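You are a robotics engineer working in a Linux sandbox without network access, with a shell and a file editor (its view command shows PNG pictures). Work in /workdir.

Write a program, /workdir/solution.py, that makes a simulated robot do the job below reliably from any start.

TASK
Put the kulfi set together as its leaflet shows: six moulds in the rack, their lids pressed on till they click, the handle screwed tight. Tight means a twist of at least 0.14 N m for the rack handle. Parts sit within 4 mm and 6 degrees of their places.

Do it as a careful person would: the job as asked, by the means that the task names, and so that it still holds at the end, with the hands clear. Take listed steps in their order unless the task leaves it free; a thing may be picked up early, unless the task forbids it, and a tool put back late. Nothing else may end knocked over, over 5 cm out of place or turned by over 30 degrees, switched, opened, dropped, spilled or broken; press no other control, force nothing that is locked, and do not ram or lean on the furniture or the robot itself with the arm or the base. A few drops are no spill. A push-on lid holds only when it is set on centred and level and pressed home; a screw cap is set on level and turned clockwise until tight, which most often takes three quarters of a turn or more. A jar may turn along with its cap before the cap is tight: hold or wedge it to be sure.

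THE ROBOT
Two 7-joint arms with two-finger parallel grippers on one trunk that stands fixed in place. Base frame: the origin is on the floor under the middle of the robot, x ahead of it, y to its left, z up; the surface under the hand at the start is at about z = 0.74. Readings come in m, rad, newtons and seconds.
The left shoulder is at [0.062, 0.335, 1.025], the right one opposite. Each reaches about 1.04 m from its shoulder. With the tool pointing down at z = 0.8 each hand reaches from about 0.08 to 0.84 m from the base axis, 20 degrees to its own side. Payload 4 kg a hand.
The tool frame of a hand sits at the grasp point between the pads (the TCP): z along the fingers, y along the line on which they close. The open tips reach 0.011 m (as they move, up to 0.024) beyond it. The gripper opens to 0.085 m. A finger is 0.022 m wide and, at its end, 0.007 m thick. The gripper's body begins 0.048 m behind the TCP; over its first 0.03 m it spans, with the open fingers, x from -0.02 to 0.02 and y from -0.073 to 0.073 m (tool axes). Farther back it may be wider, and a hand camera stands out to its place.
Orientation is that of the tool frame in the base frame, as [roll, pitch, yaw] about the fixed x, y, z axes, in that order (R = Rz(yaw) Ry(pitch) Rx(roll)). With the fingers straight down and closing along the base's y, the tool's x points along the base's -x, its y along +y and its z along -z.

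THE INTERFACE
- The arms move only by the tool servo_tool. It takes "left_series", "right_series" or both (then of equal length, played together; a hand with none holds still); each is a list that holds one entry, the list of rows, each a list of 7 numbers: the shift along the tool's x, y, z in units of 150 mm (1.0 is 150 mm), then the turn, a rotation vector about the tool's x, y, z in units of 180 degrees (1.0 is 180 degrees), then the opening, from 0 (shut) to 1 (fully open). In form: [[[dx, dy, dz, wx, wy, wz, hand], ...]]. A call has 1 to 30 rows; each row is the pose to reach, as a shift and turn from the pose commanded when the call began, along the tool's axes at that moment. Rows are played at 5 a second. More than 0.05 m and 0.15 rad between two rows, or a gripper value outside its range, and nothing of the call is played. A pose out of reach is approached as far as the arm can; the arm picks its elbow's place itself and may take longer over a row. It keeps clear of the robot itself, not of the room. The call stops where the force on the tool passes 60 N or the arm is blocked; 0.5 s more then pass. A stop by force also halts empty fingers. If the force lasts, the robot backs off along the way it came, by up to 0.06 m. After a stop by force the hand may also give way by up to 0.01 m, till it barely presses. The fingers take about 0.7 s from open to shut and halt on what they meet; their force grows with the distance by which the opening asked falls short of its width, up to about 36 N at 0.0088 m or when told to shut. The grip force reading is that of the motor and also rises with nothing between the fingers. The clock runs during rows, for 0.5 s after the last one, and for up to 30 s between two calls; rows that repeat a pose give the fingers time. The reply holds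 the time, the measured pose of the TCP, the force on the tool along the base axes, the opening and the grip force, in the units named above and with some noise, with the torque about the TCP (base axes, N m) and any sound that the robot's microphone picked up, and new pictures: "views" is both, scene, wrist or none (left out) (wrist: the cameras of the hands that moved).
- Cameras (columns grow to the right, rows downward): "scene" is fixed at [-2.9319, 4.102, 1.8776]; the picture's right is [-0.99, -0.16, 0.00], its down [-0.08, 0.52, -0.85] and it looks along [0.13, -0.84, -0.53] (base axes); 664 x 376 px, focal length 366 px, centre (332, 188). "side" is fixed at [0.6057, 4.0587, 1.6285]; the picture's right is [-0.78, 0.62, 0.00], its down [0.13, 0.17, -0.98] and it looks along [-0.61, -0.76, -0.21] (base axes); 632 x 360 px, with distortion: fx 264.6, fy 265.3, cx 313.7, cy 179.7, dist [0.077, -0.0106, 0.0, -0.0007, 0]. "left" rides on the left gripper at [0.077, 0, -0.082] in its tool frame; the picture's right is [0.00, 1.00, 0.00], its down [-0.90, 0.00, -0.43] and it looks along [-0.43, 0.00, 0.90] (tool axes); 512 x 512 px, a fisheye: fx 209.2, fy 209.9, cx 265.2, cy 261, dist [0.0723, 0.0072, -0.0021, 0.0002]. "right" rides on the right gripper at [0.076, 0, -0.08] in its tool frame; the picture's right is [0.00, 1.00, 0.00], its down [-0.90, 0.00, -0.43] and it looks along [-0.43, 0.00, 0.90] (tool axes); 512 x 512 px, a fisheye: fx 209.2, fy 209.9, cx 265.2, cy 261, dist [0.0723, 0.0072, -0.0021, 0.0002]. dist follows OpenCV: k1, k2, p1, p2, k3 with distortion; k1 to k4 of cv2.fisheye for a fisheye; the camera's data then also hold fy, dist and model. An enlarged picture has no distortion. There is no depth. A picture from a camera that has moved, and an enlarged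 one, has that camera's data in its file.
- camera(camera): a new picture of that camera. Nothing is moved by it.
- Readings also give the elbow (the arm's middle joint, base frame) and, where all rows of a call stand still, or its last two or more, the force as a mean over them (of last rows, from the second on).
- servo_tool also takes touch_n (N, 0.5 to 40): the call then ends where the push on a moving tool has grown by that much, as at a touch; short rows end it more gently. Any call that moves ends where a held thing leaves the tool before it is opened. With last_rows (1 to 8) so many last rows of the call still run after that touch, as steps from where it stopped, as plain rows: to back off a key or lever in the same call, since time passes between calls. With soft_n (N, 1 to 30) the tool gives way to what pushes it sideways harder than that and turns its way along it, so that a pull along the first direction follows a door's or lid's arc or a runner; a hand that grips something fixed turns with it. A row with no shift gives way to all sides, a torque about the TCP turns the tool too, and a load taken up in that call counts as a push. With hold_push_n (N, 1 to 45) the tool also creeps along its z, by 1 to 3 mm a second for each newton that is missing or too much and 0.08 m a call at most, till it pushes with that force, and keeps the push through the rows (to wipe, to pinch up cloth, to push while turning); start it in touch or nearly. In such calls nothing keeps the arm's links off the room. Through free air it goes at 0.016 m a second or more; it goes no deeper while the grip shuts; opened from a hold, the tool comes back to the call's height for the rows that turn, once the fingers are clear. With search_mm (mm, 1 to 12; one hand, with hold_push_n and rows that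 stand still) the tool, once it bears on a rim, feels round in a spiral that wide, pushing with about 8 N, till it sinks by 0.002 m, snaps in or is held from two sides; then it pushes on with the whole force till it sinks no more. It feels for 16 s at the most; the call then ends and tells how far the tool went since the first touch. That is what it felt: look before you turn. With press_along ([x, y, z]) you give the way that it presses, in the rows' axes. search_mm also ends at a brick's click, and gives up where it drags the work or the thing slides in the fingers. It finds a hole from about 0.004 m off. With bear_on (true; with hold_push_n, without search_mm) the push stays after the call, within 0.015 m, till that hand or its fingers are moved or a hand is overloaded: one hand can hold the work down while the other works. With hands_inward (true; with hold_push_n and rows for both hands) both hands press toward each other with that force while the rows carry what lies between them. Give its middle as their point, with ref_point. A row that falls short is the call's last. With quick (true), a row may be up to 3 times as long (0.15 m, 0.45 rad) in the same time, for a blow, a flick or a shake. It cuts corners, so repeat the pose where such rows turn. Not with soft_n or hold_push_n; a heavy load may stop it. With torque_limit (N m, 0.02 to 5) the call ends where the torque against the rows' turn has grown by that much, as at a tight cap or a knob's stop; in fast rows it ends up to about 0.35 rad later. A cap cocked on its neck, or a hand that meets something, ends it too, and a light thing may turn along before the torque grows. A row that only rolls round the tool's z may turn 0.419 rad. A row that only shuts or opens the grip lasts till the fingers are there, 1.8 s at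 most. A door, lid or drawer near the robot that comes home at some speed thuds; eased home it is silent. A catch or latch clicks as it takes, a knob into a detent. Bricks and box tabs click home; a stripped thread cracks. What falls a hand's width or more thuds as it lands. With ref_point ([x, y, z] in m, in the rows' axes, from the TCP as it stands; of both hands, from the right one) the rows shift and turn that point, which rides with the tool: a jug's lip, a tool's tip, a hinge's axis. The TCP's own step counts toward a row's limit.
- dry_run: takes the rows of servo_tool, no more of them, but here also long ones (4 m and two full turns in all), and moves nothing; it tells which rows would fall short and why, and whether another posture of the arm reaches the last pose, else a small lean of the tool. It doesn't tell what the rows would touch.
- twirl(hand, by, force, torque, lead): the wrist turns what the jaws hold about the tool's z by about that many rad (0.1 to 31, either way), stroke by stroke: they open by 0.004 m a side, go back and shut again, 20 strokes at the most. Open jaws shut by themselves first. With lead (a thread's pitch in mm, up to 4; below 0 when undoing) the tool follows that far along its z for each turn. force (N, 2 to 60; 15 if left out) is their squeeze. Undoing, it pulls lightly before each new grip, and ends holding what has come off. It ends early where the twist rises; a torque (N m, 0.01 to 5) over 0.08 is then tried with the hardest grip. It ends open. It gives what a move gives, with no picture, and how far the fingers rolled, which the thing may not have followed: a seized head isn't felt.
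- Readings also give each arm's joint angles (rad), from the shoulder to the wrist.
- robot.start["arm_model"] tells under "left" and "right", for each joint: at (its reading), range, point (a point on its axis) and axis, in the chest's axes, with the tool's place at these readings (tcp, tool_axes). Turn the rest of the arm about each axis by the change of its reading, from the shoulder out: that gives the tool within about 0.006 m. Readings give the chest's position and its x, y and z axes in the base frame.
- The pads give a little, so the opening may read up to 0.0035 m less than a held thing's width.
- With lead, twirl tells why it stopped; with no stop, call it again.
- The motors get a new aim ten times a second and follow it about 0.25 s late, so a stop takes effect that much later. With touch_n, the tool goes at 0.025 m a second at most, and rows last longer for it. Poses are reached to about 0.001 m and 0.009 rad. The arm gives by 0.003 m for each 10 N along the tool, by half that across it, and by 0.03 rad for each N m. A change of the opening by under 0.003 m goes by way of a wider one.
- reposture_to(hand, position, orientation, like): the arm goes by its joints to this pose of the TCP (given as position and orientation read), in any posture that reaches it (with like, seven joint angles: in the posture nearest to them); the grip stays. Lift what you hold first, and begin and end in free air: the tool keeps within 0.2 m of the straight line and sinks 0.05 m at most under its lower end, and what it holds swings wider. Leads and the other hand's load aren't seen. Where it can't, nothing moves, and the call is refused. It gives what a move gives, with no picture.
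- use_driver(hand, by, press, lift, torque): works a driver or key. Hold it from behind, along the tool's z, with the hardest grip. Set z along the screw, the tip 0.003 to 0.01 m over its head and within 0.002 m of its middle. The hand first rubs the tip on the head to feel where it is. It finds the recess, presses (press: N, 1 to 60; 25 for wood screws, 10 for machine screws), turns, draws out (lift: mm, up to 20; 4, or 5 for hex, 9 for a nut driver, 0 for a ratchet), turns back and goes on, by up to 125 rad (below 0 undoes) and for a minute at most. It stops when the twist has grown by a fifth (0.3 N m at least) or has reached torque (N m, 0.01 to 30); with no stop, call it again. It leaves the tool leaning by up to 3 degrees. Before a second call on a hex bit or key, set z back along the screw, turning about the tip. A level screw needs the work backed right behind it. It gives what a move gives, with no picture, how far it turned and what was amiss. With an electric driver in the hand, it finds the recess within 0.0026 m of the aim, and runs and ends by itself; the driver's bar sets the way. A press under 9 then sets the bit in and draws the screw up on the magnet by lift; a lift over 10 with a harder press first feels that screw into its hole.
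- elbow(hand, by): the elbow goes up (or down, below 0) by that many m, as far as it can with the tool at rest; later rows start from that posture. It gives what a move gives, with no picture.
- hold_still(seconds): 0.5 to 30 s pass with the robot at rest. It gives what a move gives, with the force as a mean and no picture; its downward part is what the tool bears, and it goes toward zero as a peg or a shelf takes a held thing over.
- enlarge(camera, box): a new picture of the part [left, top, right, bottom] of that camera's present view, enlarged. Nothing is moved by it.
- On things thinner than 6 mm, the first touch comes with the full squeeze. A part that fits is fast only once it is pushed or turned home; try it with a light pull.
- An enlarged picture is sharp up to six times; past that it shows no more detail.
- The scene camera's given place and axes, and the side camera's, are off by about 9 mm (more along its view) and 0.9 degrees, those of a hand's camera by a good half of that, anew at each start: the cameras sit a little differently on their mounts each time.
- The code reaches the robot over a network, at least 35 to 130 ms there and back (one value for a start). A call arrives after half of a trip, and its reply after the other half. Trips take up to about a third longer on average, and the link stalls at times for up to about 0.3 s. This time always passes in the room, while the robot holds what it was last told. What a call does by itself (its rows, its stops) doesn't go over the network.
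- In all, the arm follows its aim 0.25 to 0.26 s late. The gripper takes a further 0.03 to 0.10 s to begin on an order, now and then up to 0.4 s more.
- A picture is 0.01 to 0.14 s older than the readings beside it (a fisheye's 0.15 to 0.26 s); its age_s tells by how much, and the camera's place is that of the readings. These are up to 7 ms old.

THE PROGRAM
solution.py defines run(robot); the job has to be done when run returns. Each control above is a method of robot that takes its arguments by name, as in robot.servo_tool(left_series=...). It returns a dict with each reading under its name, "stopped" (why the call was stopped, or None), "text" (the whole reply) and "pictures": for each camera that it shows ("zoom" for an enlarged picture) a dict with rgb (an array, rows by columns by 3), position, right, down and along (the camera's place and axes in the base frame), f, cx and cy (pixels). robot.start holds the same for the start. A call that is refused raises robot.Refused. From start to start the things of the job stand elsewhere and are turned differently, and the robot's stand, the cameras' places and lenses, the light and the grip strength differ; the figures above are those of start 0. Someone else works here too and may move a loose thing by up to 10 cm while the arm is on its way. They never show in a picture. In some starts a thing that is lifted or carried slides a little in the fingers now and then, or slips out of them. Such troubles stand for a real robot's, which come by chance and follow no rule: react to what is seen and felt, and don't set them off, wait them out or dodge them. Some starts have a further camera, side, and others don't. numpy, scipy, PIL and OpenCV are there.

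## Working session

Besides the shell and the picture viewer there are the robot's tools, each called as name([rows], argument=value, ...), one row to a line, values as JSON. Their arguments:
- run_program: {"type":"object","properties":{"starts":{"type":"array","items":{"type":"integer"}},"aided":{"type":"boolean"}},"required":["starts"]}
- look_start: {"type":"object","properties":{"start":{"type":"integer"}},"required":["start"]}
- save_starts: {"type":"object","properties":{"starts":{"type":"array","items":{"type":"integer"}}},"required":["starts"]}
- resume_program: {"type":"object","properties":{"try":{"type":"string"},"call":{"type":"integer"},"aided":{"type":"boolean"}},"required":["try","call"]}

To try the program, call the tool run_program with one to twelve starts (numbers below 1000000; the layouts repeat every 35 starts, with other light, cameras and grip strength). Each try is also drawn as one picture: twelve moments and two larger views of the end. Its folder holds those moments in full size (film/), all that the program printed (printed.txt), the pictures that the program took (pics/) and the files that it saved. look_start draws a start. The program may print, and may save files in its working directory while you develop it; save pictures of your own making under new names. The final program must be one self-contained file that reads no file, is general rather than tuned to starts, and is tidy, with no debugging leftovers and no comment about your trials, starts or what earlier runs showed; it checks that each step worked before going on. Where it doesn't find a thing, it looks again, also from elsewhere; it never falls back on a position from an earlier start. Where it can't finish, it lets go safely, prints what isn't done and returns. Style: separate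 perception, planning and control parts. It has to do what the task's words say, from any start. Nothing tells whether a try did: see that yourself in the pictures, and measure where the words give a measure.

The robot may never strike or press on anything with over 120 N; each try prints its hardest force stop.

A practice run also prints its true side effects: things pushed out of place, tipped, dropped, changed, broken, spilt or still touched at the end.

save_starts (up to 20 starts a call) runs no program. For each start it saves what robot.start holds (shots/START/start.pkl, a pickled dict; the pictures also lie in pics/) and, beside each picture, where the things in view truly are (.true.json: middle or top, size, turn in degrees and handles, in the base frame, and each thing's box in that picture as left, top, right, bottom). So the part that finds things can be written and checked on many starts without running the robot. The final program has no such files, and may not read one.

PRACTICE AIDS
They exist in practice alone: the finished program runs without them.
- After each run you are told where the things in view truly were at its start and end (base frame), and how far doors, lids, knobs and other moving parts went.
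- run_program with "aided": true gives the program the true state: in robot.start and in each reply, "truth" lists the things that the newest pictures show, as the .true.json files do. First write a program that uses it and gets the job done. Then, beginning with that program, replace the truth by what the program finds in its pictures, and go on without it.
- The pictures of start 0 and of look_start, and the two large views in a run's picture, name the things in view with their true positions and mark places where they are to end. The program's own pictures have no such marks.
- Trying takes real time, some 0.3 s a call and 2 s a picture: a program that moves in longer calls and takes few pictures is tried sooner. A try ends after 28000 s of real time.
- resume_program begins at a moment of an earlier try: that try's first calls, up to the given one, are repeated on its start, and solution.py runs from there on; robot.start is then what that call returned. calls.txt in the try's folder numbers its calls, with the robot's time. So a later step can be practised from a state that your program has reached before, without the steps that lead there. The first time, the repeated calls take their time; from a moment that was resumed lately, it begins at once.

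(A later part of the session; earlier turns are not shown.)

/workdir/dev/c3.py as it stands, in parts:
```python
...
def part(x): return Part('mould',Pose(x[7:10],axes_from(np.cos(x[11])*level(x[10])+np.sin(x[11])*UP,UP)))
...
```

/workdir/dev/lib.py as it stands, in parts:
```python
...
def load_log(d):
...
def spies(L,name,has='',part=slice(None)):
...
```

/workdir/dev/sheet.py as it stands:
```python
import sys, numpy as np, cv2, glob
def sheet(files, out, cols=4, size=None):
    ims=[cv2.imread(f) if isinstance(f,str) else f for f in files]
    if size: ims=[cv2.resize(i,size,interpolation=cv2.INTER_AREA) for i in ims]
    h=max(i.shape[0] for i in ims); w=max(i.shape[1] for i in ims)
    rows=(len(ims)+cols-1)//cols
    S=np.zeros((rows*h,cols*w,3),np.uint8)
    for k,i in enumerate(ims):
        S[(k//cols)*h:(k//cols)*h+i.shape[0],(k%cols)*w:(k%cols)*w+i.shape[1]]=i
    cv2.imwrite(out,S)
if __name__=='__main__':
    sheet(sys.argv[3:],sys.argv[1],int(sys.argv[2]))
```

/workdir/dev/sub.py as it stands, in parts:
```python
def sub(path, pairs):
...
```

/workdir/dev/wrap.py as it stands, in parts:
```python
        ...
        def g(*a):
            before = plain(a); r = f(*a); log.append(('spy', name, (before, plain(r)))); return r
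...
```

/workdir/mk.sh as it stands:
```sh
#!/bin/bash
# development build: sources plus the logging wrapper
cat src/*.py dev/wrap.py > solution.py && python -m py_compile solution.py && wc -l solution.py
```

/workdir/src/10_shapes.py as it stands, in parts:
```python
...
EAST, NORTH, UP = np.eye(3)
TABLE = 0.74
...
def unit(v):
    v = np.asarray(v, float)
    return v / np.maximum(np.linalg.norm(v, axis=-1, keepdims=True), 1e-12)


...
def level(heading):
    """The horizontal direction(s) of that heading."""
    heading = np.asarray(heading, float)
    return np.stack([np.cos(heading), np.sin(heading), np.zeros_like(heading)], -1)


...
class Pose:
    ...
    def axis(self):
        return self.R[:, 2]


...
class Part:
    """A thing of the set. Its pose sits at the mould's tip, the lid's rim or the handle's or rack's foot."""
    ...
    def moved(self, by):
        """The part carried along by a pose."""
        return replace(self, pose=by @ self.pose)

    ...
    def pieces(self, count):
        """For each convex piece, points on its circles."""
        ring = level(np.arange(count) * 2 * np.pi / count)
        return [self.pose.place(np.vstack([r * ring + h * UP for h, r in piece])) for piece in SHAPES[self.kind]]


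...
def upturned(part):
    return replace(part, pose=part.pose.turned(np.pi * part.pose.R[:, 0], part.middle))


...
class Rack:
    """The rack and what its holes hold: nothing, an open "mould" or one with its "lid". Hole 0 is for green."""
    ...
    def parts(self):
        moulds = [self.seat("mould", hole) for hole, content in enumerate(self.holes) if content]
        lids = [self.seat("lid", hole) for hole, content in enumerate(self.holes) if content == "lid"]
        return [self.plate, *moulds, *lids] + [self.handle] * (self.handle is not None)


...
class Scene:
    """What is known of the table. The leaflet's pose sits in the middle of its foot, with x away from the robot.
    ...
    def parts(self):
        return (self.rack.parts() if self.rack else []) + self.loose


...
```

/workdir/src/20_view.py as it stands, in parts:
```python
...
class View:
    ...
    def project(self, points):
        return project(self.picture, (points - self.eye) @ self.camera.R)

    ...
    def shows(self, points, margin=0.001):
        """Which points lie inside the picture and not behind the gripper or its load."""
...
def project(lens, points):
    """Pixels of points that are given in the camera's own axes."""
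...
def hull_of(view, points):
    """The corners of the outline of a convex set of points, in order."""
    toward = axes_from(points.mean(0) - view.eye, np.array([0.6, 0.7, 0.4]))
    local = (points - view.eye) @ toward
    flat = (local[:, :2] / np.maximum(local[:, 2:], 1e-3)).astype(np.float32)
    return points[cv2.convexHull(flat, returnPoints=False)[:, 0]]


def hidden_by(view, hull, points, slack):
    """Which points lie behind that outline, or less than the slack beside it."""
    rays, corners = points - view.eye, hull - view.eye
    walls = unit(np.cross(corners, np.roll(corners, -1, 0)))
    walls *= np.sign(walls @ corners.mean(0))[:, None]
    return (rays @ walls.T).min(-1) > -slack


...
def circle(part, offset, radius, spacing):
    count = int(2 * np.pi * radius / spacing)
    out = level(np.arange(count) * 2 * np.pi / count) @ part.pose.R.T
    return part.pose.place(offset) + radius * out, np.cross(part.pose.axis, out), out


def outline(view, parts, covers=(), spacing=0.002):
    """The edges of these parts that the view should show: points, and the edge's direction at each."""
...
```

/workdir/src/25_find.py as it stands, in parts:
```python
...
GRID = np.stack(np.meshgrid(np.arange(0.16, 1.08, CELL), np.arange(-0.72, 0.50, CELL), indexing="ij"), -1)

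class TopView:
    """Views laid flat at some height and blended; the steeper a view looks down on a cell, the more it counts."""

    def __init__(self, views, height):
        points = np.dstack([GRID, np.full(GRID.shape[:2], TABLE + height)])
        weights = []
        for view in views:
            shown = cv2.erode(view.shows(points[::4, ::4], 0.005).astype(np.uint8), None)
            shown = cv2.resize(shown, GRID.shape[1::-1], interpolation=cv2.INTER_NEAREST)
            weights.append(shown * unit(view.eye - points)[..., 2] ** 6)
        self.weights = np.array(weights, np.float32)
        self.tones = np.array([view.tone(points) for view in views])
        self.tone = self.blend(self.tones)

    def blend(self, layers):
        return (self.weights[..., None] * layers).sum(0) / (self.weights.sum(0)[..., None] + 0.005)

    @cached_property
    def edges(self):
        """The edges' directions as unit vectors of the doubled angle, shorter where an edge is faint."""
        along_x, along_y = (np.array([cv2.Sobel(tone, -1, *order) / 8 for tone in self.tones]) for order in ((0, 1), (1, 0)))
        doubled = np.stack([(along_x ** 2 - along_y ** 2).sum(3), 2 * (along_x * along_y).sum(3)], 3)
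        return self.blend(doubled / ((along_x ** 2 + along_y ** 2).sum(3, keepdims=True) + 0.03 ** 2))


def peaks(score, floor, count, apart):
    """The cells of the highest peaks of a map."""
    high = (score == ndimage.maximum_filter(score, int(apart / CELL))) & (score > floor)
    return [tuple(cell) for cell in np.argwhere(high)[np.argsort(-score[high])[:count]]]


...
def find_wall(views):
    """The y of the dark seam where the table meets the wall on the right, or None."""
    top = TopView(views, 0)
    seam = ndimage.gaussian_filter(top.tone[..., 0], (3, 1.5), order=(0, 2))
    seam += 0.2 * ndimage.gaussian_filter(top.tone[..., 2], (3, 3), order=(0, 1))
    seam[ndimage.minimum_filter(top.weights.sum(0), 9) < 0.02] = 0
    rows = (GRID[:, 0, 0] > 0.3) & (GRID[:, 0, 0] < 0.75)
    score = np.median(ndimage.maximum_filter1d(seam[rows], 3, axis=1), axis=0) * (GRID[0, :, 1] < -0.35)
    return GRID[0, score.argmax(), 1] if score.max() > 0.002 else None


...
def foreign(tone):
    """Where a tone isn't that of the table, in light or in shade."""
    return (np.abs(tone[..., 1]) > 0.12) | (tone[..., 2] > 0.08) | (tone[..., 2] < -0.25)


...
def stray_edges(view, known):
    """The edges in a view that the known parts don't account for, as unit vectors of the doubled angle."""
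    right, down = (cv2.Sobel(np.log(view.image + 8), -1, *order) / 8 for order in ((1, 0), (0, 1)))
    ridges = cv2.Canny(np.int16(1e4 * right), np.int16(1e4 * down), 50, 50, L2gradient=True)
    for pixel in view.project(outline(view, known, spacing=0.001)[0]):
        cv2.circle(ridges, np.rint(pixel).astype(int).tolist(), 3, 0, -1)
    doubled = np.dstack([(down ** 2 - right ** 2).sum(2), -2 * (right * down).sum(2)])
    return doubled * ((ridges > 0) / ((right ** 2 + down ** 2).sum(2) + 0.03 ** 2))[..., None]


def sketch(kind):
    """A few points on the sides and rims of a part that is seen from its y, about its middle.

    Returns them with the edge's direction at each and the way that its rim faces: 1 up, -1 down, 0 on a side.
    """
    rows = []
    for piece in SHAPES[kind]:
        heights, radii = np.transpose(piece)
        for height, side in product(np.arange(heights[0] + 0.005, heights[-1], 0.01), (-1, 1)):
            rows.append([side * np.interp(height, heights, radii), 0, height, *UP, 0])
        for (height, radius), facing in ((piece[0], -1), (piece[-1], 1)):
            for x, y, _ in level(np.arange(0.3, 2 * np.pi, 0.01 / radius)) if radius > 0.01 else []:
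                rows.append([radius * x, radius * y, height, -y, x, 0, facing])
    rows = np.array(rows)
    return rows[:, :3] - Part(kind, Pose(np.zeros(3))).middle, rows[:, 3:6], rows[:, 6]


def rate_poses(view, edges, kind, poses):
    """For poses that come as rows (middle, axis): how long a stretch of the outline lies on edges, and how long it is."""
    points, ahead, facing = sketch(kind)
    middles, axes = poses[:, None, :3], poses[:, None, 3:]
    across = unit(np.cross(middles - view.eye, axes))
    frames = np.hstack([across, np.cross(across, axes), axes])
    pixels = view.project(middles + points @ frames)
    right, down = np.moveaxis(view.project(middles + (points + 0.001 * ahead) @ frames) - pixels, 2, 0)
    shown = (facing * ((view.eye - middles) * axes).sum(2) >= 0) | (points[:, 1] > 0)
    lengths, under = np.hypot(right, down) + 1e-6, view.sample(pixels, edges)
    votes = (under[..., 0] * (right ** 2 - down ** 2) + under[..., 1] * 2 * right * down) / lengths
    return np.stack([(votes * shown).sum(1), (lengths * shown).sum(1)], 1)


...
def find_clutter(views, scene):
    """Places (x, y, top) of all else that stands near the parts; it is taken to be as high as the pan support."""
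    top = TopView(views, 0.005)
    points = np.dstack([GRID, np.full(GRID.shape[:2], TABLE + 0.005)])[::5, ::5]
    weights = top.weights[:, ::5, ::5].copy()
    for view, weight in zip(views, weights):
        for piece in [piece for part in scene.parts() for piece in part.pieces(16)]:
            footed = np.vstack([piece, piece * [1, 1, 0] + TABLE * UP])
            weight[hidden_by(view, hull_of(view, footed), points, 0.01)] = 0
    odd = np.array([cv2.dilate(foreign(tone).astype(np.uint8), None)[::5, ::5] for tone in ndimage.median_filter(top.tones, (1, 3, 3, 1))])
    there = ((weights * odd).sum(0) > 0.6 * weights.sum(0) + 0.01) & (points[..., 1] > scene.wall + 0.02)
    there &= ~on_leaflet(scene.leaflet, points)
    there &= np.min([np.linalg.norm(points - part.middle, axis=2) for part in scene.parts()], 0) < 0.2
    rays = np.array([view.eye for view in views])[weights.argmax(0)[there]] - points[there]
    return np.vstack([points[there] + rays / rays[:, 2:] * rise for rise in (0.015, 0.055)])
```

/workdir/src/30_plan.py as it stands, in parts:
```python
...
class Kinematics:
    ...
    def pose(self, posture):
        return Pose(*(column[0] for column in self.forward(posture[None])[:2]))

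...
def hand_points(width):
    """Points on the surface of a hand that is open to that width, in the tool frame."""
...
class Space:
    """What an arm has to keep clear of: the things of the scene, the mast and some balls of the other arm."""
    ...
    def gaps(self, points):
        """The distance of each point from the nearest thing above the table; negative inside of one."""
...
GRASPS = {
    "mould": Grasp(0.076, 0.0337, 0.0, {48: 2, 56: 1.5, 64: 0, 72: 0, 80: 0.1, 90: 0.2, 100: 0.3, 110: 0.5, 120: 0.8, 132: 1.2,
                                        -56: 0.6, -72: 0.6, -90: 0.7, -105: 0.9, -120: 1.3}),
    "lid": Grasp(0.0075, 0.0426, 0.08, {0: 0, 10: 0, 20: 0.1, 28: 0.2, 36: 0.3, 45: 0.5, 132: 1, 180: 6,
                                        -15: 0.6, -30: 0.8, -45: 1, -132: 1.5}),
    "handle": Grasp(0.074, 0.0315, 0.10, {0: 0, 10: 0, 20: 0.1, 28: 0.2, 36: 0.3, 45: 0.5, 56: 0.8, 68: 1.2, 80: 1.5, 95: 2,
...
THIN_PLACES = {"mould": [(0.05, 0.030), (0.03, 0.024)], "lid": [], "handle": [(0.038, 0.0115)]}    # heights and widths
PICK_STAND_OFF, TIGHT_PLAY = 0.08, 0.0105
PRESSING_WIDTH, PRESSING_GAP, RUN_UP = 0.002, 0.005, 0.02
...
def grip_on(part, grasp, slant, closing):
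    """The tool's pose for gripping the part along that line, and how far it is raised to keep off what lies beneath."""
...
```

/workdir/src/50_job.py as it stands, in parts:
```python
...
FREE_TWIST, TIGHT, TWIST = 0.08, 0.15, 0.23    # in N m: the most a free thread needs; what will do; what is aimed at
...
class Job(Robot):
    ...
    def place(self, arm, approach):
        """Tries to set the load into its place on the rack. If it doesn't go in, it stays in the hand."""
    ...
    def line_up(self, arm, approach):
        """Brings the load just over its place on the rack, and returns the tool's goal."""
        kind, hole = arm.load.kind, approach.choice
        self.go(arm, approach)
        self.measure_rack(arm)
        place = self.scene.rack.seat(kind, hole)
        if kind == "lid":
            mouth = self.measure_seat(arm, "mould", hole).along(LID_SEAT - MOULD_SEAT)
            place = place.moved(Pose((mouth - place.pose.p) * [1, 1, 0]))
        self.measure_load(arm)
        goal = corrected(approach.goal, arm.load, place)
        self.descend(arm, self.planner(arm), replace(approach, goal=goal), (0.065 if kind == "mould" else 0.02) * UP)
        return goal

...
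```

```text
   survey -0.4939999999999998 [ 0.6516 -0.1093  0.74  ] [('green lid', [0.381, -0.398, 0.747]), ('handle', [0.837, -0.335, 0.783]), ('mould', [0.622, -0.12, 0.807]), ('green lid', [0.358, 0.005, 0.747]), ('yellow lid', [0.729, -0.289, 0.747]), ('yellow lid', [0.803, -0.175, 0.747]), ('pink lid', [0.497, -0.441, 0.747]), ('pink lid', [0.408, -0.146, 0.747])] 170
Looking again, since no mould is within reach.
   rack quality 0.35 [np.float64(0.7), np.float64(0.69), np.float64(0.77)]
   rack 0.79 [-0.4  0.7  0. ] 0.1
   hole 0 0.87 0.23 'mould';   hole 1 0.24 0.18 '';   hole 2 0.76 0.24 'mould';   hole 3 0.8 0.21 'mould';   hole 4 0.81 0.16 'mould';   hole 5 0.86 0.26 'mould';   handle 0.2 False
   further
   round the rack {'mould': 1}
      on rack mould [-0.029 -0.011  0.066] [ 0.9  -0.43  0.12] 0.86 0.92
   survey -0.49199999999999977 [ 0.6516 -0.1091  0.74  ] [('handle', [0.837, -0.335, 0.783]), ('green lid', [0.381, -0.397, 0.747]), ('green lid', [0.357, 0.005, 0.747]), ('yellow lid', [0.729, -0.288, 0.747]), ('pink lid', [0.497, -0.441, 0.747]), ('pink lid', [0.41, -0.145, 0.747]), ('yellow lid', [0.803, -0.175, 0.747]), ('mould', [0.623, -0.12, 0.806])] 210
Looking again, since no mould is within reach.
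   rack quality 0.36 [np.float64(0.77), np.float64(0.74), np.float64(0.77)]
   rack 0.81 [-0.4  0.1  0. ] 0.1
   hole 0 0.88 0.25 'mould';   hole 1 0.17 0.12 '';   hole 2 0.79 0.29 'mould';   hole 3 0.79 0.3 'mould';   hole 4 0.73 0.33 'mould';   hole 5 0.93 0.2 'mould';   handle 0.16 False
   further
   round the rack {'mould': 1}
      on rack mould [-0.029 -0.01   0.066] [ 0.9  -0.43  0.13] 0.84 0.92
   survey -0.49199999999999977 [ 0.6516 -0.1094  0.74  ] [('handle', [0.837, -0.335, 0.783]), ('green lid', [0.381, -0.397, 0.747]), ('green lid', [0.358, 0.005, 0.747]), ('pink lid', [0.497, -0.441, 0.747]), ('yellow lid', [0.803, -0.175, 0.747]), ('yellow lid', [0.729, -0.288, 0.747]), ('pink lid', [0.41, -0.145, 0.747]), ('mould', [0.622, -0.12, 0.806])] 202
Looking again, since no mould is within reach.
Not done: put a mould in; put a green lid on; put a green lid on; put a yellow lid on; put a yellow lid on; put a pink lid on; put a pink lid on; put the handle on; screw the handle tight.
real 2039 s, cpu 378 s

start 155: the program ran to its end; ended at 1582 s after 720 calls; force stops 0; side effects: none; picture: runs/024_start155/film.png
truly, at the start (base frame, m): kulfi rack middle [0.578, -0.147, 0.773], turned -90.0 degrees; kulfi mould middle [0.515, 0.091, 0.752], turned 178.0 degrees; kulfi mould middle [0.447, -0.274, 0.752], turned -34.0 degrees; kulfi mould middle [0.615, 0.069, 0.752], turned 161.0 degrees; kulfi mould middle [0.588, -0.298, 0.752], turned -18.0 degrees; kulfi mould middle [0.721, -0.051, 0.752], turned 140.0 degrees; kulfi mould middle [0.685, -0.345, 0.752], turned -6.0 degrees; green mould lid middle [0.792, 0.101, 0.747], turned 72.0 degrees; yellow mould lid middle [0.784, -0.266, 0.747], turned 54.0 degrees; pink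 mould lid middle [0.528, -0.013, 0.747], turned 48.0 degrees; green mould lid middle [0.498, -0.438, 0.747], turned 107.0 degrees; yellow mould lid middle [0.311, 0.022, 0.747], turned 134.0 degrees; pink mould lid middle [0.417, -0.15, 0.747], turned 73.0 degrees; rack handle middle [0.717, -0.196, 0.783], turned -108.0 degrees; crown cover middle [0.715, 0.255, 0.747], turned -90.0 degrees; pan support middle [0.595, 0.38, 0.766], turned -90.0 degrees
truly, at the end (base frame, m): kulfi rack middle [0.576, -0.144, 0.773], turned -90.0 degrees; kulfi mould middle [0.577, -0.086, 0.787], turned -90.0 degrees; kulfi mould middle [0.526, -0.173, 0.787], turned 104.0 degrees; kulfi mould middle [0.625, -0.116, 0.787], turned -72.0 degrees; kulfi mould middle [0.627, -0.174, 0.787], turned 60.0 degrees; kulfi mould middle [0.576, -0.201, 0.787], turned 15.0 degrees; kulfi mould middle [0.524, -0.115, 0.787], turned -45.0 degrees; green mould lid middle [0.577, -0.089, 0.83], turned 61.0 degrees; yellow mould lid middle [0.524, -0.115, 0.829], turned 115.0 degrees; pink mould lid middle [0.625, -0.116, 0.829], turned 40.0 degrees; green mould lid middle [0.576, -0.201, 0.829], turned 93.0 degrees; yellow mould lid middle [0.627, -0.174, 0.829], turned 74.0 degrees; pink mould lid middle [0.528, -0.172, 0.83], turned 148.0 degrees; rack handle middle [0.406, -0.055, 0.755], turned 88.0 degrees; pan support middle [0.595, 0.38, 0.766], turned -90.0 degrees
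0. ]
   load 0.89 [ 1.6 -0.  -0.5] [0.7 0.4 0. ]
   rack 0.83 [0.3 0.4 0. ] 0.1
   seat mould 2 0.71 [ 1.1  0.7 -0. ]
   load 0.9 [-0.1  0.  -0. ] [ 0.  -0.2 -0. ]
   press True [0.2 0.3 0.2] [-0.3  0.9  5.8]
   seat lid 2 0.84 [1.3 0.8 0.6]
right picks handle at [ 0.718 -0.196  0.783] slant 10 tilt 0.0 cost 0.72
   part 0.87 [-0.7  0.1  0. ]
   load 0.88 [ 0.4 -0.2 -1.1] [-0.  -0.5 -0. ]
CHAOS drops handle [ 0.541 -0.162  0.943]
Looking again, since the handle slipped out of the right hand.
   rack quality 0.23 [np.float64(0.65), np.float64(0.65), np.float64(0.7)]
   rack 0.75 [-1.5  0.   0. ] 1.5
   hole 0 0.19 0.73 'lid';   hole 1 0.36 0.85 'lid';   hole 2 0.18 0.8 'lid';   hole 3 0.22 0.76 'lid';   hole 4 0.36 0.84 'lid';   hole 5 0.12 0.72 'lid';   handle 0.19 False
   further
   round the rack {'handle': 1}
      on rack handle [-0.001  0.021  0.089] [0.72 0.45 0.53] 0.71 1.0
   survey -0.49199999999999977 [ 0.5755 -0.1441  0.74  ] [('handle', [0.574, -0.123, 0.829])] 12
right picks handle at [ 0.574 -0.123  0.829] slant 56 tilt -0.0 cost 3.67 spare 0.074 0.004
   part 0.69 [-0.2  0.4  0. ]
   load 0.8 [-1.3 -0.4  0.8] [-0.4  0.1 -0.5]
   rack 0.74 [0.5 0.2 0. ] 1.2
   load 0.81 [ 0.7 -0.1 -0.2] [-0.   0.  -0.1]
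Looking again, since the right hand met something on its way.
   rack quality 0.35 [np.float64(0.75), np.float64(0.76), np.float64(0.77)]
   rack 0.87 [-1.2 -0.2  0. ] 0.9
   hole 0 0.29 0.87 'lid';   hole 1 0.17 0.87 'lid';   hole 2 0.19 0.8 'lid';   hole 3 0.24 0.84 'lid';   hole 4 0.35 0.85 'lid';   hole 5 0.24 0.9 'lid';   handle 0.15 False
   survey -0.4939999999999998 [ 0.5756 -0.1439  0.74  ] [] 0
   rack 0.72 [ 0.4 -0.   0. ] 1.1
   load 0.8 [-0.6  0.2 -2.2] [ 2.  -0.1  3.1]
   load 0.91 [-1.6  0.1 -0.9] [ 2.3 -0.2  3.6]
Looking again, since the right hand met something on its way.
   rack quality 0.34 [np.float64(0.74), np.float64(0.72), np.float64(0.67)]
   rack 0.88 [-0.6 -0.3  0. ] 0.6
   hole 0 0.26 0.85 'lid';   hole 1 0.19 0.81 'lid';   hole 2 0.18 0.66 'lid';   hole 3 0.22 0.8 'lid';   hole 4 0.36 0.86 'lid';   hole 5 0.23 0.88 'lid';   handle 0.18 False
   further
   survey -0.49199999999999977 [ 0.5753 -0.1439  0.74  ] [] 0
   rack 0.67 [0.8 0.  0. ] 1.0
   load 0.45 [ 3.   0.2 -0.4] [-0.   0.1 -0. ]
   load 0.74 [-0.1  0.4 -5.1] [ 4.8 -0.3 10.4]
Looking again, since the right hand met something on its way.
   put down at [ 0.365 -0.06   0.778] 7.02
Not done: put the handle on; screw the handle tight.
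real 2390 s, cpu 387 s

start 157: the program ran to its end; ended at 1268 s after 545 calls; force stops 0; side effects: none; picture: runs/024_start157/film.png
truly, at the start (base frame, m): kulfi rack middle [0.628, -0.121, 0.773], turned -84.0 degrees; kulfi mould middle [0.527, 0.051, 0.752], turned 149.0 degrees; kulfi mould middle [0.53, -0.35, 0.752], turned -46.0 degrees; kulfi mould middle [0.604, 0.091, 0.752], turned 139.0 degrees; kulfi mould middle [0.612, -0.279, 0.752], turned -25.0 degrees; kulfi mould middle [0.772, -0.073, 0.752], turned 161.0 degrees; kulfi mould middle [0.717, -0.287, 0.752], turned -15.0 degrees; green mould lid middle [0.422, 0.081, 0.747], turned 33.0 degrees; yellow mould lid middle [0.623, -0.442, 0.747], turned -142.0 degrees; pink mould lid middle [0.652, 0.213, 0.747], turned 101.0 degrees; green mould lid middle [0.449, -0.287, 0.747], turned -159.0 degrees; yellow mould lid middle [0.73, 0.135, 0.747], turned 57.0 degrees; pink mould lid middle [0.338, -0.3, 0.747], turned 77.0 degrees; rack handle middle [0.776, -0.187, 0.783], turned -26.0 degrees; crown cover middle [0.715, 0.255, 0.747], turned -90.0 degrees; pan support middle [0.595, 0.38, 0.766], turned -90.0 degrees
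truly, at the end (base frame, m): kulfi rack middle [0.624, -0.122, 0.773], turned -84.0 degrees; kulfi mould middle [0.671, -0.088, 0.787], turned -68.0 degrees; kulfi mould middle [0.572, -0.097, 0.787], turned -40.0 degrees; kulfi mould middle [0.679, -0.146, 0.787], turned -85.0 degrees; kulfi mould middle [0.63, -0.179, 0.787], turned 4.0 degrees; kulfi mould middle [0.577, -0.156, 0.787], turned -133.0 degrees; kulfi mould middle [0.618, -0.065, 0.787], turned -39.0 degrees; green mould lid middle [0.618, -0.065, 0.829], turned 83.0 degrees; yellow mould lid middle [0.597, -0.125, 0.815], turned 150.0 degrees; pink mould lid middle [0.652, 0.213, 0.747], turned 101.0 degrees; green mould lid middle [0.63, -0.179, 0.829], turned -137.0 degrees; yellow mould lid middle [0.679, -0.146, 0.829], turned 63.0 degrees; pink mould lid middle [0.338, -0.3, 0.747], turned 77.0 degrees; rack handle middle [0.776, -0.187, 0.783], turned -26.0 degrees; pan support middle [0.595, 0.38, 0.766], turned -90.0 degrees
]
   seat lid 4 0.89 [ 0.9 -0.2 -0.3]
right picks yellow lid at [ 0.622 -0.442  0.747] slant -15 tilt 0.0 cost 2.48
   part 0.87 [1.1 0.2 0. ]
   load 0.84 [-2.2 -0.4  0.2] [-0.1 -0.3  0. ]
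CHAOS drops yellow lid [ 0.609 -0.081  0.906]
Looking again, since the yellow lid slipped out of the right hand.
   rack quality 0.2 [np.float64(0.76), np.float64(0.75), np.float64(0.77)]
   rack 0.84 [-1.4 -0.6  0. ] 0.6
   hole 0 0.27 0.88 'lid';   hole 1 0.75 0.27 'mould';   hole 2 0.73 0.28 'mould';   hole 3 0.29 0.78 'lid';   hole 4 0.36 0.83 'lid';   hole 5 0.86 0.1 'mould';   handle 0.15 False
   further
   round the rack {'yellow lid': 1}
      on rack yellow lid [-0.027 -0.004  0.076] [-0.5  -0.87  0.  ] 0.77 0.84
      on rack yellow lid [-0.027 -0.004  0.076] [0.5  0.86 0.  ] 0.82 0.86
   survey -0.49199999999999977 [ 0.6243 -0.1214  0.74  ] [('yellow lid', [0.597, -0.125, 0.816]), ('pink lid', [0.339, -0.3, 0.747]), ('handle', [0.776, -0.187, 0.783]), ('pink lid', [0.652, 0.213, 0.747])] 156
Looking again, since no yellow lid is within reach.
   rack quality 0.3 [np.float64(0.77), np.float64(0.78), np.float64(0.68)]
   rack 0.8 [-0.6 -0.5  0. ] 0.5
   hole 0 0.28 0.83 'lid';   hole 1 0.77 0.25 'mould';   hole 2 0.74 0.28 'mould';   hole 3 0.22 0.81 'lid';   hole 4 0.26 0.83 'lid';   hole 5 0.79 0.21 'mould';   handle 0.12 False
   survey -0.48999999999999977 [ 0.624  -0.1213  0.74  ] [('pink lid', [0.339, -0.3, 0.747]), ('pink lid', [0.652, 0.213, 0.747]), ('handle', [0.776, -0.188, 0.783]), ('yellow lid', [0.597, -0.124, 0.816])] 172
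Looking again, since no yellow lid is within reach.
   rack quality 0.36 [np.float64(0.78), np.float64(0.78), np.float64(0.68)]
   rack 0.87 [ 0.  -1.2  0. ] 0.3
   hole 0 0.28 0.91 'lid';   hole 1 0.76 0.26 'mould';   hole 2 0.72 0.26 'mould';   hole 3 0.3 0.82 'lid';   hole 4 0.36 0.87 'lid';   hole 5 0.89 0.15 'mould';   handle 0.08 False
   further
   round the rack {'yellow lid': 1}
      on rack yellow lid [-0.027 -0.003  0.075] [0.49 0.87 0.  ] 0.72 0.81
      on rack yellow lid [-0.028 -0.003  0.076] [-0.49 -0.87 -0.  ] 0.7 0.91
   survey -0.49199999999999977 [ 0.6244 -0.1219  0.74  ] [('pink lid', [0.651, 0.213, 0.747]), ('pink lid', [0.338, -0.3, 0.747]), ('handle', [0.776, -0.187, 0.783]), ('yellow lid', [0.597, -0.125, 0.815])] 312
Looking again, since no yellow lid is within reach.
Not done: put a yellow lid on; put a pink lid on; put a pink lid on; put the handle on; screw the handle tight.
real 2222 s, cpu 411 s
```

```bash
cd /workdir && ./mk.sh; free -m; dmesg 2>/dev/null | tail -5; ls runs/024_start148; tail -5 runs/024_start148/calls.txt | cut -c1-200; cat > dev/k3.py <<'EOF'
from lib import *
for d in ('024_start155','024_start143'):
    L=load_log(d); k=0
    for i,(n,a,r) in enumerate(L):
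        if n=='servo_tool' and a.get('touch_n')==7 and r['stopped']:
            h='left' if 'left_series' in a else 'right'
            T=Pose(np.array(r[h+'_position']),Rotation.from_euler('xyz',r[h+'_orientation']).as_matrix())
            rack=spies(L[:i],'refit_rack','',slice(-1,None))[0][1][0]
            load=spies(L[:i],'refit_load','',slice(-1,None))[0][1]
            held=load.moved(T)
            sp=Space(Scene(-0.5,None,rack),np.zeros((0,4))); sp.posts=sp.posts[1:]; sp.leaflet=Pose(np.array([2,0,0.74]))
            P=T.place(hand_points(0.032)); g=sp.gaps(P)
            print(d,i,h,r['stopped'],'F',r[h+'_wrist_force'],'T',r[h+'_wrist_torque'],'tool',(T.p-rack.plate.pose.p).round(3),T.axis.round(2),T.R[:,0].round(2),'foot',(held.pose.p-rack.plate.pose.p).round(4),held.pose.axis.round(2),'gap',g.min().round(4),hand_points(0.032)[g.argmin()], np.linalg.norm(a[h+'_series'][0][-1][:3])*.15)
    del L
EOF
python dev/k3.py
```

```text
2108 solution.py
               total        used        free      shared  buff/cache   available
Mem:            3987         337        3464          13         416        3649
Swap:              0           0           0
calls.txt
film
film.png
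pics
printed.txt
solution.py
457 1093.1 s hold_still
458 1093.2 s camera
459 1100.6 s reposture_to
460 1101.7 s hold_still
461 1101.8 s camera
024_start155 984 right stopped in row 4 (right hand): the force on the tool changed by as much as was asked; the commanded pose now lies on the row's line, as far along as the tool got F [0.4, -0.8, -0.4] T [0.0, -0.02, 0.01] tool [-0.009  0.034  0.181] [ 0.21 -0.8  -0.57] [ 0.14 -0.55  0.82] foot [-0.0044  0.0211  0.097 ] [-0.01 -0.    1.  ] gap 0.0621 [-0.011   0.024   0.0239] 0.09161004986509763
024_start155 1036 right stopped in row 4 (right hand): the force on the tool changed by as much as was asked; the commanded pose now lies on the row's line, as far along as the tool got F [0.1, -0.2, 0.9] T [-0.02, -0.01, -0.02] tool [-0.007  0.028  0.178] [ 0.21 -0.83 -0.51] [ 0.12 -0.5   0.86] foot [-0.0028  0.0139  0.094 ] [-0.   -0.01  1.  ] gap 0.06 [-0.011   0.024   0.0239] 0.09041174684279261
024_start155 1117 right stopped in row 4 (right hand): the force on the tool changed by as much as was asked; the commanded pose now lies on the row's line, as far along as the tool got F [0.5, -0.8, 2.2] T [0.0, -0.09, 0.02] tool [-0.04   0.012  0.178] [ 0.89 -0.25 -0.37] [ 0.36 -0.11  0.93] foot [-0.0265  0.0081  0.0989] [ 0.05 -0.02  1.  ] gap 0.0625 [-0.053   0.0057 -0.08  ] 0.09546779947504043
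024_start143 849 right stopped in row 5 (right hand): the force on the tool changed by as much as was asked; the commanded pose now lies on the row's line, as far along as the tool got F [0.7, -0.4, 1.5] T [0.0, -0.07, -0.03] tool [-0.038  0.015  0.175] [ 0.91 -0.38 -0.16] [ 0.15 -0.07  0.99] foot [-0.0215  0.0091  0.0954] [-0.01 -0.    1.  ] gap 0.0504 [-0.0415 -0.0057 -0.08  ] 0.10745249547799124
024_start143 970 left stopped in row 4 (left hand): the force on the tool changed by as much as was asked; the commanded pose now lies on the row's line, as far along as the tool got F [-0.6, -0.7, 2.4] T [-0.04, 0.01, 0.01] tool [0.001 0.033 0.176] [-0.03 -0.9  -0.43] [-0.02 -0.43  0.9 ] foot [0.001  0.0252 0.0964] [-0.01  0.    1.  ] gap 0.0591 [-0.011   0.024   0.0239] 0.104762145276823
```

```bash
cd /workdir && cat > dev/mem.py <<'EOF'
from lib import *
import tracemalloc,resource
L=load_log('024_start140'); (views,scene,wanted),r=spies(L,'find_on_table','',slice(-1,None))[0]
(close,sc2,w2),r2=spies(L,'find_on_rack','',slice(-1,None))[0]
del L
def peak(f,*a):
    tracemalloc.start(); t=time.time(); r=f(*a); print(f.__name__,'%.0f MB %.1f s'%(tracemalloc.get_traced_memory()[1]/1e6,time.time()-t)); tracemalloc.stop(); return r
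print(len(views))
R=peak(find_on_table,views,scene,wanted); print([(p.name,round(float(s),2)) for p,s in sorted(R,key=lambda r:-r[1])[:10]])
print(peak(find_wall,views[:6])); print(peak(find_leaflet,views[:6]).p); print(len(peak(find_clutter,views,scene))); peak(find_rack,views[:6],scene.rack); peak(find_on_rack,close,sc2,w2)
EOF
python dev/mem.py; cat > dev/ed.py <<'EOF'
from sub import sub
sub('src/25_find.py', [
(('class TopView:','def peaks'),
'''class TopView:
    """Views laid flat at some height and blended; the steeper a view looks down on a cell, the more it counts.

    For each cell it holds the tone, the edge as edges_in gives it, and the sum of the views' weights.
    """

    def __init__(self, views, height):
        points, sums = np.dstack([GRID, np.full(GRID.shape[:2], TABLE + height)]), 0
        for view in views:
            shown = cv2.erode(view.shows(points[::4, ::4], 0.005).astype(np.uint8), None)
            shown = cv2.resize(shown, GRID.shape[1::-1], interpolation=cv2.INTER_NEAREST)
            weight, tone = np.float32(shown * unit(view.eye - points)[..., 2] ** 6), view.tone(points)
            sums += weight[..., None] * np.dstack([tone, edges_in(tone), np.ones_like(weight)])
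        self.weight = sums[..., 5]
        self.tone, self.edges = np.split(sums[..., :5] / (sums[..., 5:] + 0.005), [3], axis=2)


def edges_in(image):
    """The directions of an image's edges as unit vectors of the doubled angle, shorter where an edge is faint."""
    down, right = (cv2.Sobel(image, -1, *order) / 8 for order in ((0, 1), (1, 0)))
    doubled = np.dstack([(down ** 2 - right ** 2).sum(2), 2 * (down * right).sum(2)])
    return doubled / ((down ** 2 + right ** 2).sum(2, keepdims=True) + 0.03 ** 2)


'''),
('top.weights.sum(0)','top.weight'),
(('    right, down = (cv2.Sobel(np.log(view','def sketch'),
'''    ridges = cv2.Canny(np.uint8(64 * np.log((view.image + 8) / 8)), 2.5, 2.5, L2gradient=True)
    for pixel in view.project(outline(view, known, spacing=0.001)[0]):
        cv2.circle(ridges, np.rint(pixel).astype(int).tolist(), 3, 0, -1)
    return edges_in(np.log(view.image + 8)) * (ridges[..., None] > 0)


'''),
('''(right ** 2 - down ** 2) + under[..., 1] * 2''','''(right ** 2 - down ** 2) - under[..., 1] * 2'''),
('''don't account for, as unit vectors of the doubled angle."""''','''don't account for, thinned to lines."""'''),
(('    top = TopView(views, 0.005)\n','    there &= ~on_leaflet'),
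'''    points = np.dstack([GRID, np.full(GRID.shape[:2], TABLE + 0.005)])[::5, ::5]
    weights, odd = np.zeros((2, len(views), *points.shape[:2]))
    for k, view in enumerate(views):
        top = TopView([view], 0.005)
        tone = ndimage.median_filter(top.tone * (1 + 0.005 / top.weight[..., None].clip(0.005)), (3, 3, 1))
        weights[k], odd[k] = top.weight[::5, ::5], cv2.dilate(foreign(tone).astype(np.uint8), None)[::5, ::5]
        for piece in [piece for part in scene.parts() for piece in part.pieces(16)]:
            footed = np.vstack([piece, piece * [1, 1, 0] + TABLE * UP])
            weights[k, hidden_by(view, hull_of(view, footed), points, 0.01)] = 0
    there = ((weights * odd).sum(0) > 0.6 * weights.sum(0) + 0.01) & (points[..., 1] > scene.wall + 0.02)
'''),
])
sub('src/25_find.py', [
('''ndimage.median_filter(top.tone * (1 + 0.005 / top.weight[..., None].clip(0.005)), (3, 3, 1))''','''cv2.medianBlur(np.ascontiguousarray(top.tone), 3)'''),
])
sub('src/50_job.py', [
('''(0.065 if kind == "mould" else 0.02) * UP)''','''DROP_IN[kind] * UP)'''),
])
sub('src/30_plan.py', [
('''PICK_STAND_OFF, TIGHT''','''DROP_IN = {"mould": 0.065, "lid": 0.02, "handle": 0.045}    # the last stretch into a part's place, which leads straight down
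PICK_STAND_OFF, TIGHT'''),
])
EOF
python dev/ed.py; python dev/mem.py
```

```text
14
find_on_table 355 MB 20.7 s
[('yellow lid', 0.83), ('yellow lid', 0.83), ('handle', 0.8), ('handle', 0.8), ('yellow lid', 0.78), ('green lid', 0.77), ('yellow lid', 0.77), ('green lid', 0.77), ('pink lid', 0.76), ('pink lid', 0.76)]
find_wall 71 MB 0.5 s
-0.49199999999999977
find_leaflet 125 MB 2.4 s
[ 0.91  -0.132  0.74 ]
find_clutter 152 MB 2.9 s
142
   rack quality 0.34 [np.float64(0.78), np.float64(0.78), np.float64(0.78)]
find_rack 58 MB 4.2 s
      on rack green lid [-0.013 -0.019  0.069] [-0.18 -0.23  0.96] 0.83 0.93
      on rack green lid [-0.013 -0.019  0.068] [ 0.18  0.24 -0.96] 0.83 0.93
find_on_rack 47 MB 12.4 s
14
find_on_table 54 MB 18.3 s
[('yellow lid', 0.83), ('yellow lid', 0.83), ('handle', 0.8), ('handle', 0.8), ('yellow lid', 0.78), ('green lid', 0.77), ('yellow lid', 0.77), ('green lid', 0.77), ('pink lid', 0.76), ('pink lid', 0.76)]
find_wall 42 MB 0.7 s
-0.49199999999999977
find_leaflet 42 MB 2.4 s
[ 0.91  -0.132  0.74 ]
find_clutter 56 MB 2.2 s
132
   rack quality 0.34 [np.float64(0.78), np.float64(0.78), np.float64(0.78)]
find_rack 58 MB 4.3 s
      on rack green lid [-0.013 -0.019  0.069] [-0.18 -0.23  0.96] 0.83 0.97
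      on rack green lid [-0.013 -0.019  0.068] [ 0.18  0.24 -0.96] 0.83 0.93
      on rack green lid [-0.013 -0.019  0.068] [-0.31 -0.16 -0.94] 0.7 0.91
find_on_rack 47 MB 13.0 s
```

```bash
cd /workdir && cat > dev/k4.py <<'EOF'
from lib import *
out=[]
for d in ('140','142','145','151','154','157'):
    L=load_log('024_start'+d); (close,sc,w),r=spies(L,'find_on_rack','',slice(-1,None))[0]; del L
    part=max(r,key=lambda x:x[1])[0]
    out.append((d,(sc.rack.plate.pose.p,sc.rack.plate.pose.R,sc.rack.holes),(part.kind,part.pose.p,part.pose.R,part.colour)))
pickle.dump(out,open('dev/stuck.pkl','wb'))
EOF
python dev/k4.py; cat > dev/k5.py <<'EOF'
from lib import *
for d,r,p in pickle.load(open('dev/stuck.pkl','rb')):
    rack=Rack(Part('rack',Pose(r[0],r[1])),r[2]); part0=Part(p[0],Pose(p[1],p[2]),p[3])
    sp=Space(Scene(-2,Pose(np.array([2,0,.74])),rack),np.zeros((0,4)))
    for part in ([part0,upturned(part0)] if part0.kind=='lid' else [part0]):
      U=GRASPS[part.kind]; res=[]
      for (h,w) in [(U.height,U.width)]+THIN_PLACES[part.kind]+([(0.04,0.027),(0.02,0.021),(0.012,0.018)] if part.kind=='mould' else []):
        for play,lift in product((0.0105,0.005),(0,0.004,0.008,0.012)):
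            g=replace(U,height=h,width=w,play=play,lift=lift); H=hand_points(round(w+play,3))
            best=(-1,)
            for slant,cl in product(list(range(0,181,12)),level(np.radians(np.arange(0,360,10)))@part.pose.R.T):
                tool,_=grip_on(part,g,slant,cl) if abs(cl[2])<.8 else (None,0)
                if tool is not None and tool.axis[2]<-0.3:
                    gap=sp.gaps(tool.place(H)).min()
                    if gap>best[0]: best=(round(float(gap),4),h,play,lift,slant,round(float(cl[2]),2))
            res.append(best)
      print(d,part.name,part.pose.axis.round(2),rack.holes.count('lid'),'|',max(r for r in res if r[2]>.01 and r[3]<.01),max(r for r in res if r[3]<.01),max(res),flush=True)
EOF
python dev/k5.py
```

```text
140 green lid [ 0.18  0.24 -0.96] 0 | (0.0005, 0.0075, 0.0105, 0.008, 180, -0.29) (0.0005, 0.0075, 0.0105, 0.008, 180, -0.29) (0.0005, 0.0075, 0.0105, 0.008, 180, -0.29)
140 green lid [-0.18 -0.24  0.96] 0 | (0.0005, 0.0075, 0.0105, 0.008, 0, 0.29) (0.0005, 0.0075, 0.0105, 0.008, 0, 0.29) (0.0005, 0.0075, 0.0105, 0.008, 0, 0.29)
142 yellow lid [-0.03 -0.33  0.94] 2 | (-0.0019, 0.0075, 0.0105, 0.008, 60, -0.02) (0.0004, 0.0075, 0.005, 0.008, 48, -0.02) (0.0005, 0.0075, 0.005, 0.012, 36, -0.02)
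142 yellow lid [ 0.03  0.33 -0.94] 2 | (-0.0019, 0.0075, 0.0105, 0.008, 120, 0.02) (0.0004, 0.0075, 0.005, 0.008, 132, 0.02) (0.0005, 0.0075, 0.005, 0.012, 120, 0.02)
145 green lid [0.05 0.27 0.96] 0 | (-0.001, 0.0075, 0.0105, 0.008, 0, -0.25) (-0.001, 0.0075, 0.0105, 0.008, 0, -0.25) (-0.0005, 0.0075, 0.0105, 0.012, 0, 0.25)
145 green lid [-0.05 -0.27 -0.96] 0 | (-0.001, 0.0075, 0.0105, 0.008, 180, 0.25) (-0.001, 0.0075, 0.0105, 0.008, 180, 0.25) (-0.0005, 0.0075, 0.0105, 0.012, 180, -0.25)
151 yellow lid [ 0.94  0.34 -0.01] 2 | (0.0048, 0.0075, 0.0105, 0.008, 84, -0.17) (0.0048, 0.0075, 0.0105, 0.008, 84, -0.17) (0.0055, 0.0075, 0.0105, 0.012, 120, 0.5)
151 yellow lid [-0.94 -0.34  0.01] 2 | (0.0048, 0.0075, 0.0105, 0.008, 96, 0.17) (0.0048, 0.0075, 0.0105, 0.008, 96, 0.17) (0.0055, 0.0075, 0.0105, 0.012, 60, -0.5)
154 mould [ 0.9  -0.43  0.13] 0 | (0.0059, 0.02, 0.0105, 0.008, 84, -0.0) (0.0059, 0.02, 0.0105, 0.008, 84, -0.0) (0.0094, 0.02, 0.005, 0.012, 84, -0.0)
157 yellow lid [0.49 0.87 0.  ] 3 | (-0.0059, 0.0075, 0.0105, 0.008, 84, 0.34) (-0.0048, 0.0075, 0.005, 0.008, 84, 0.34) (-0.0035, 0.0075, 0.005, 0.012, 72, 0.34)
157 yellow lid [-0.49 -0.87 -0.  ] 3 | (-0.0059, 0.0075, 0.0105, 0.008, 96, -0.34) (-0.0048, 0.0075, 0.005, 0.008, 96, -0.34) (-0.0035, 0.0075, 0.005, 0.012, 108, -0.34)
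```

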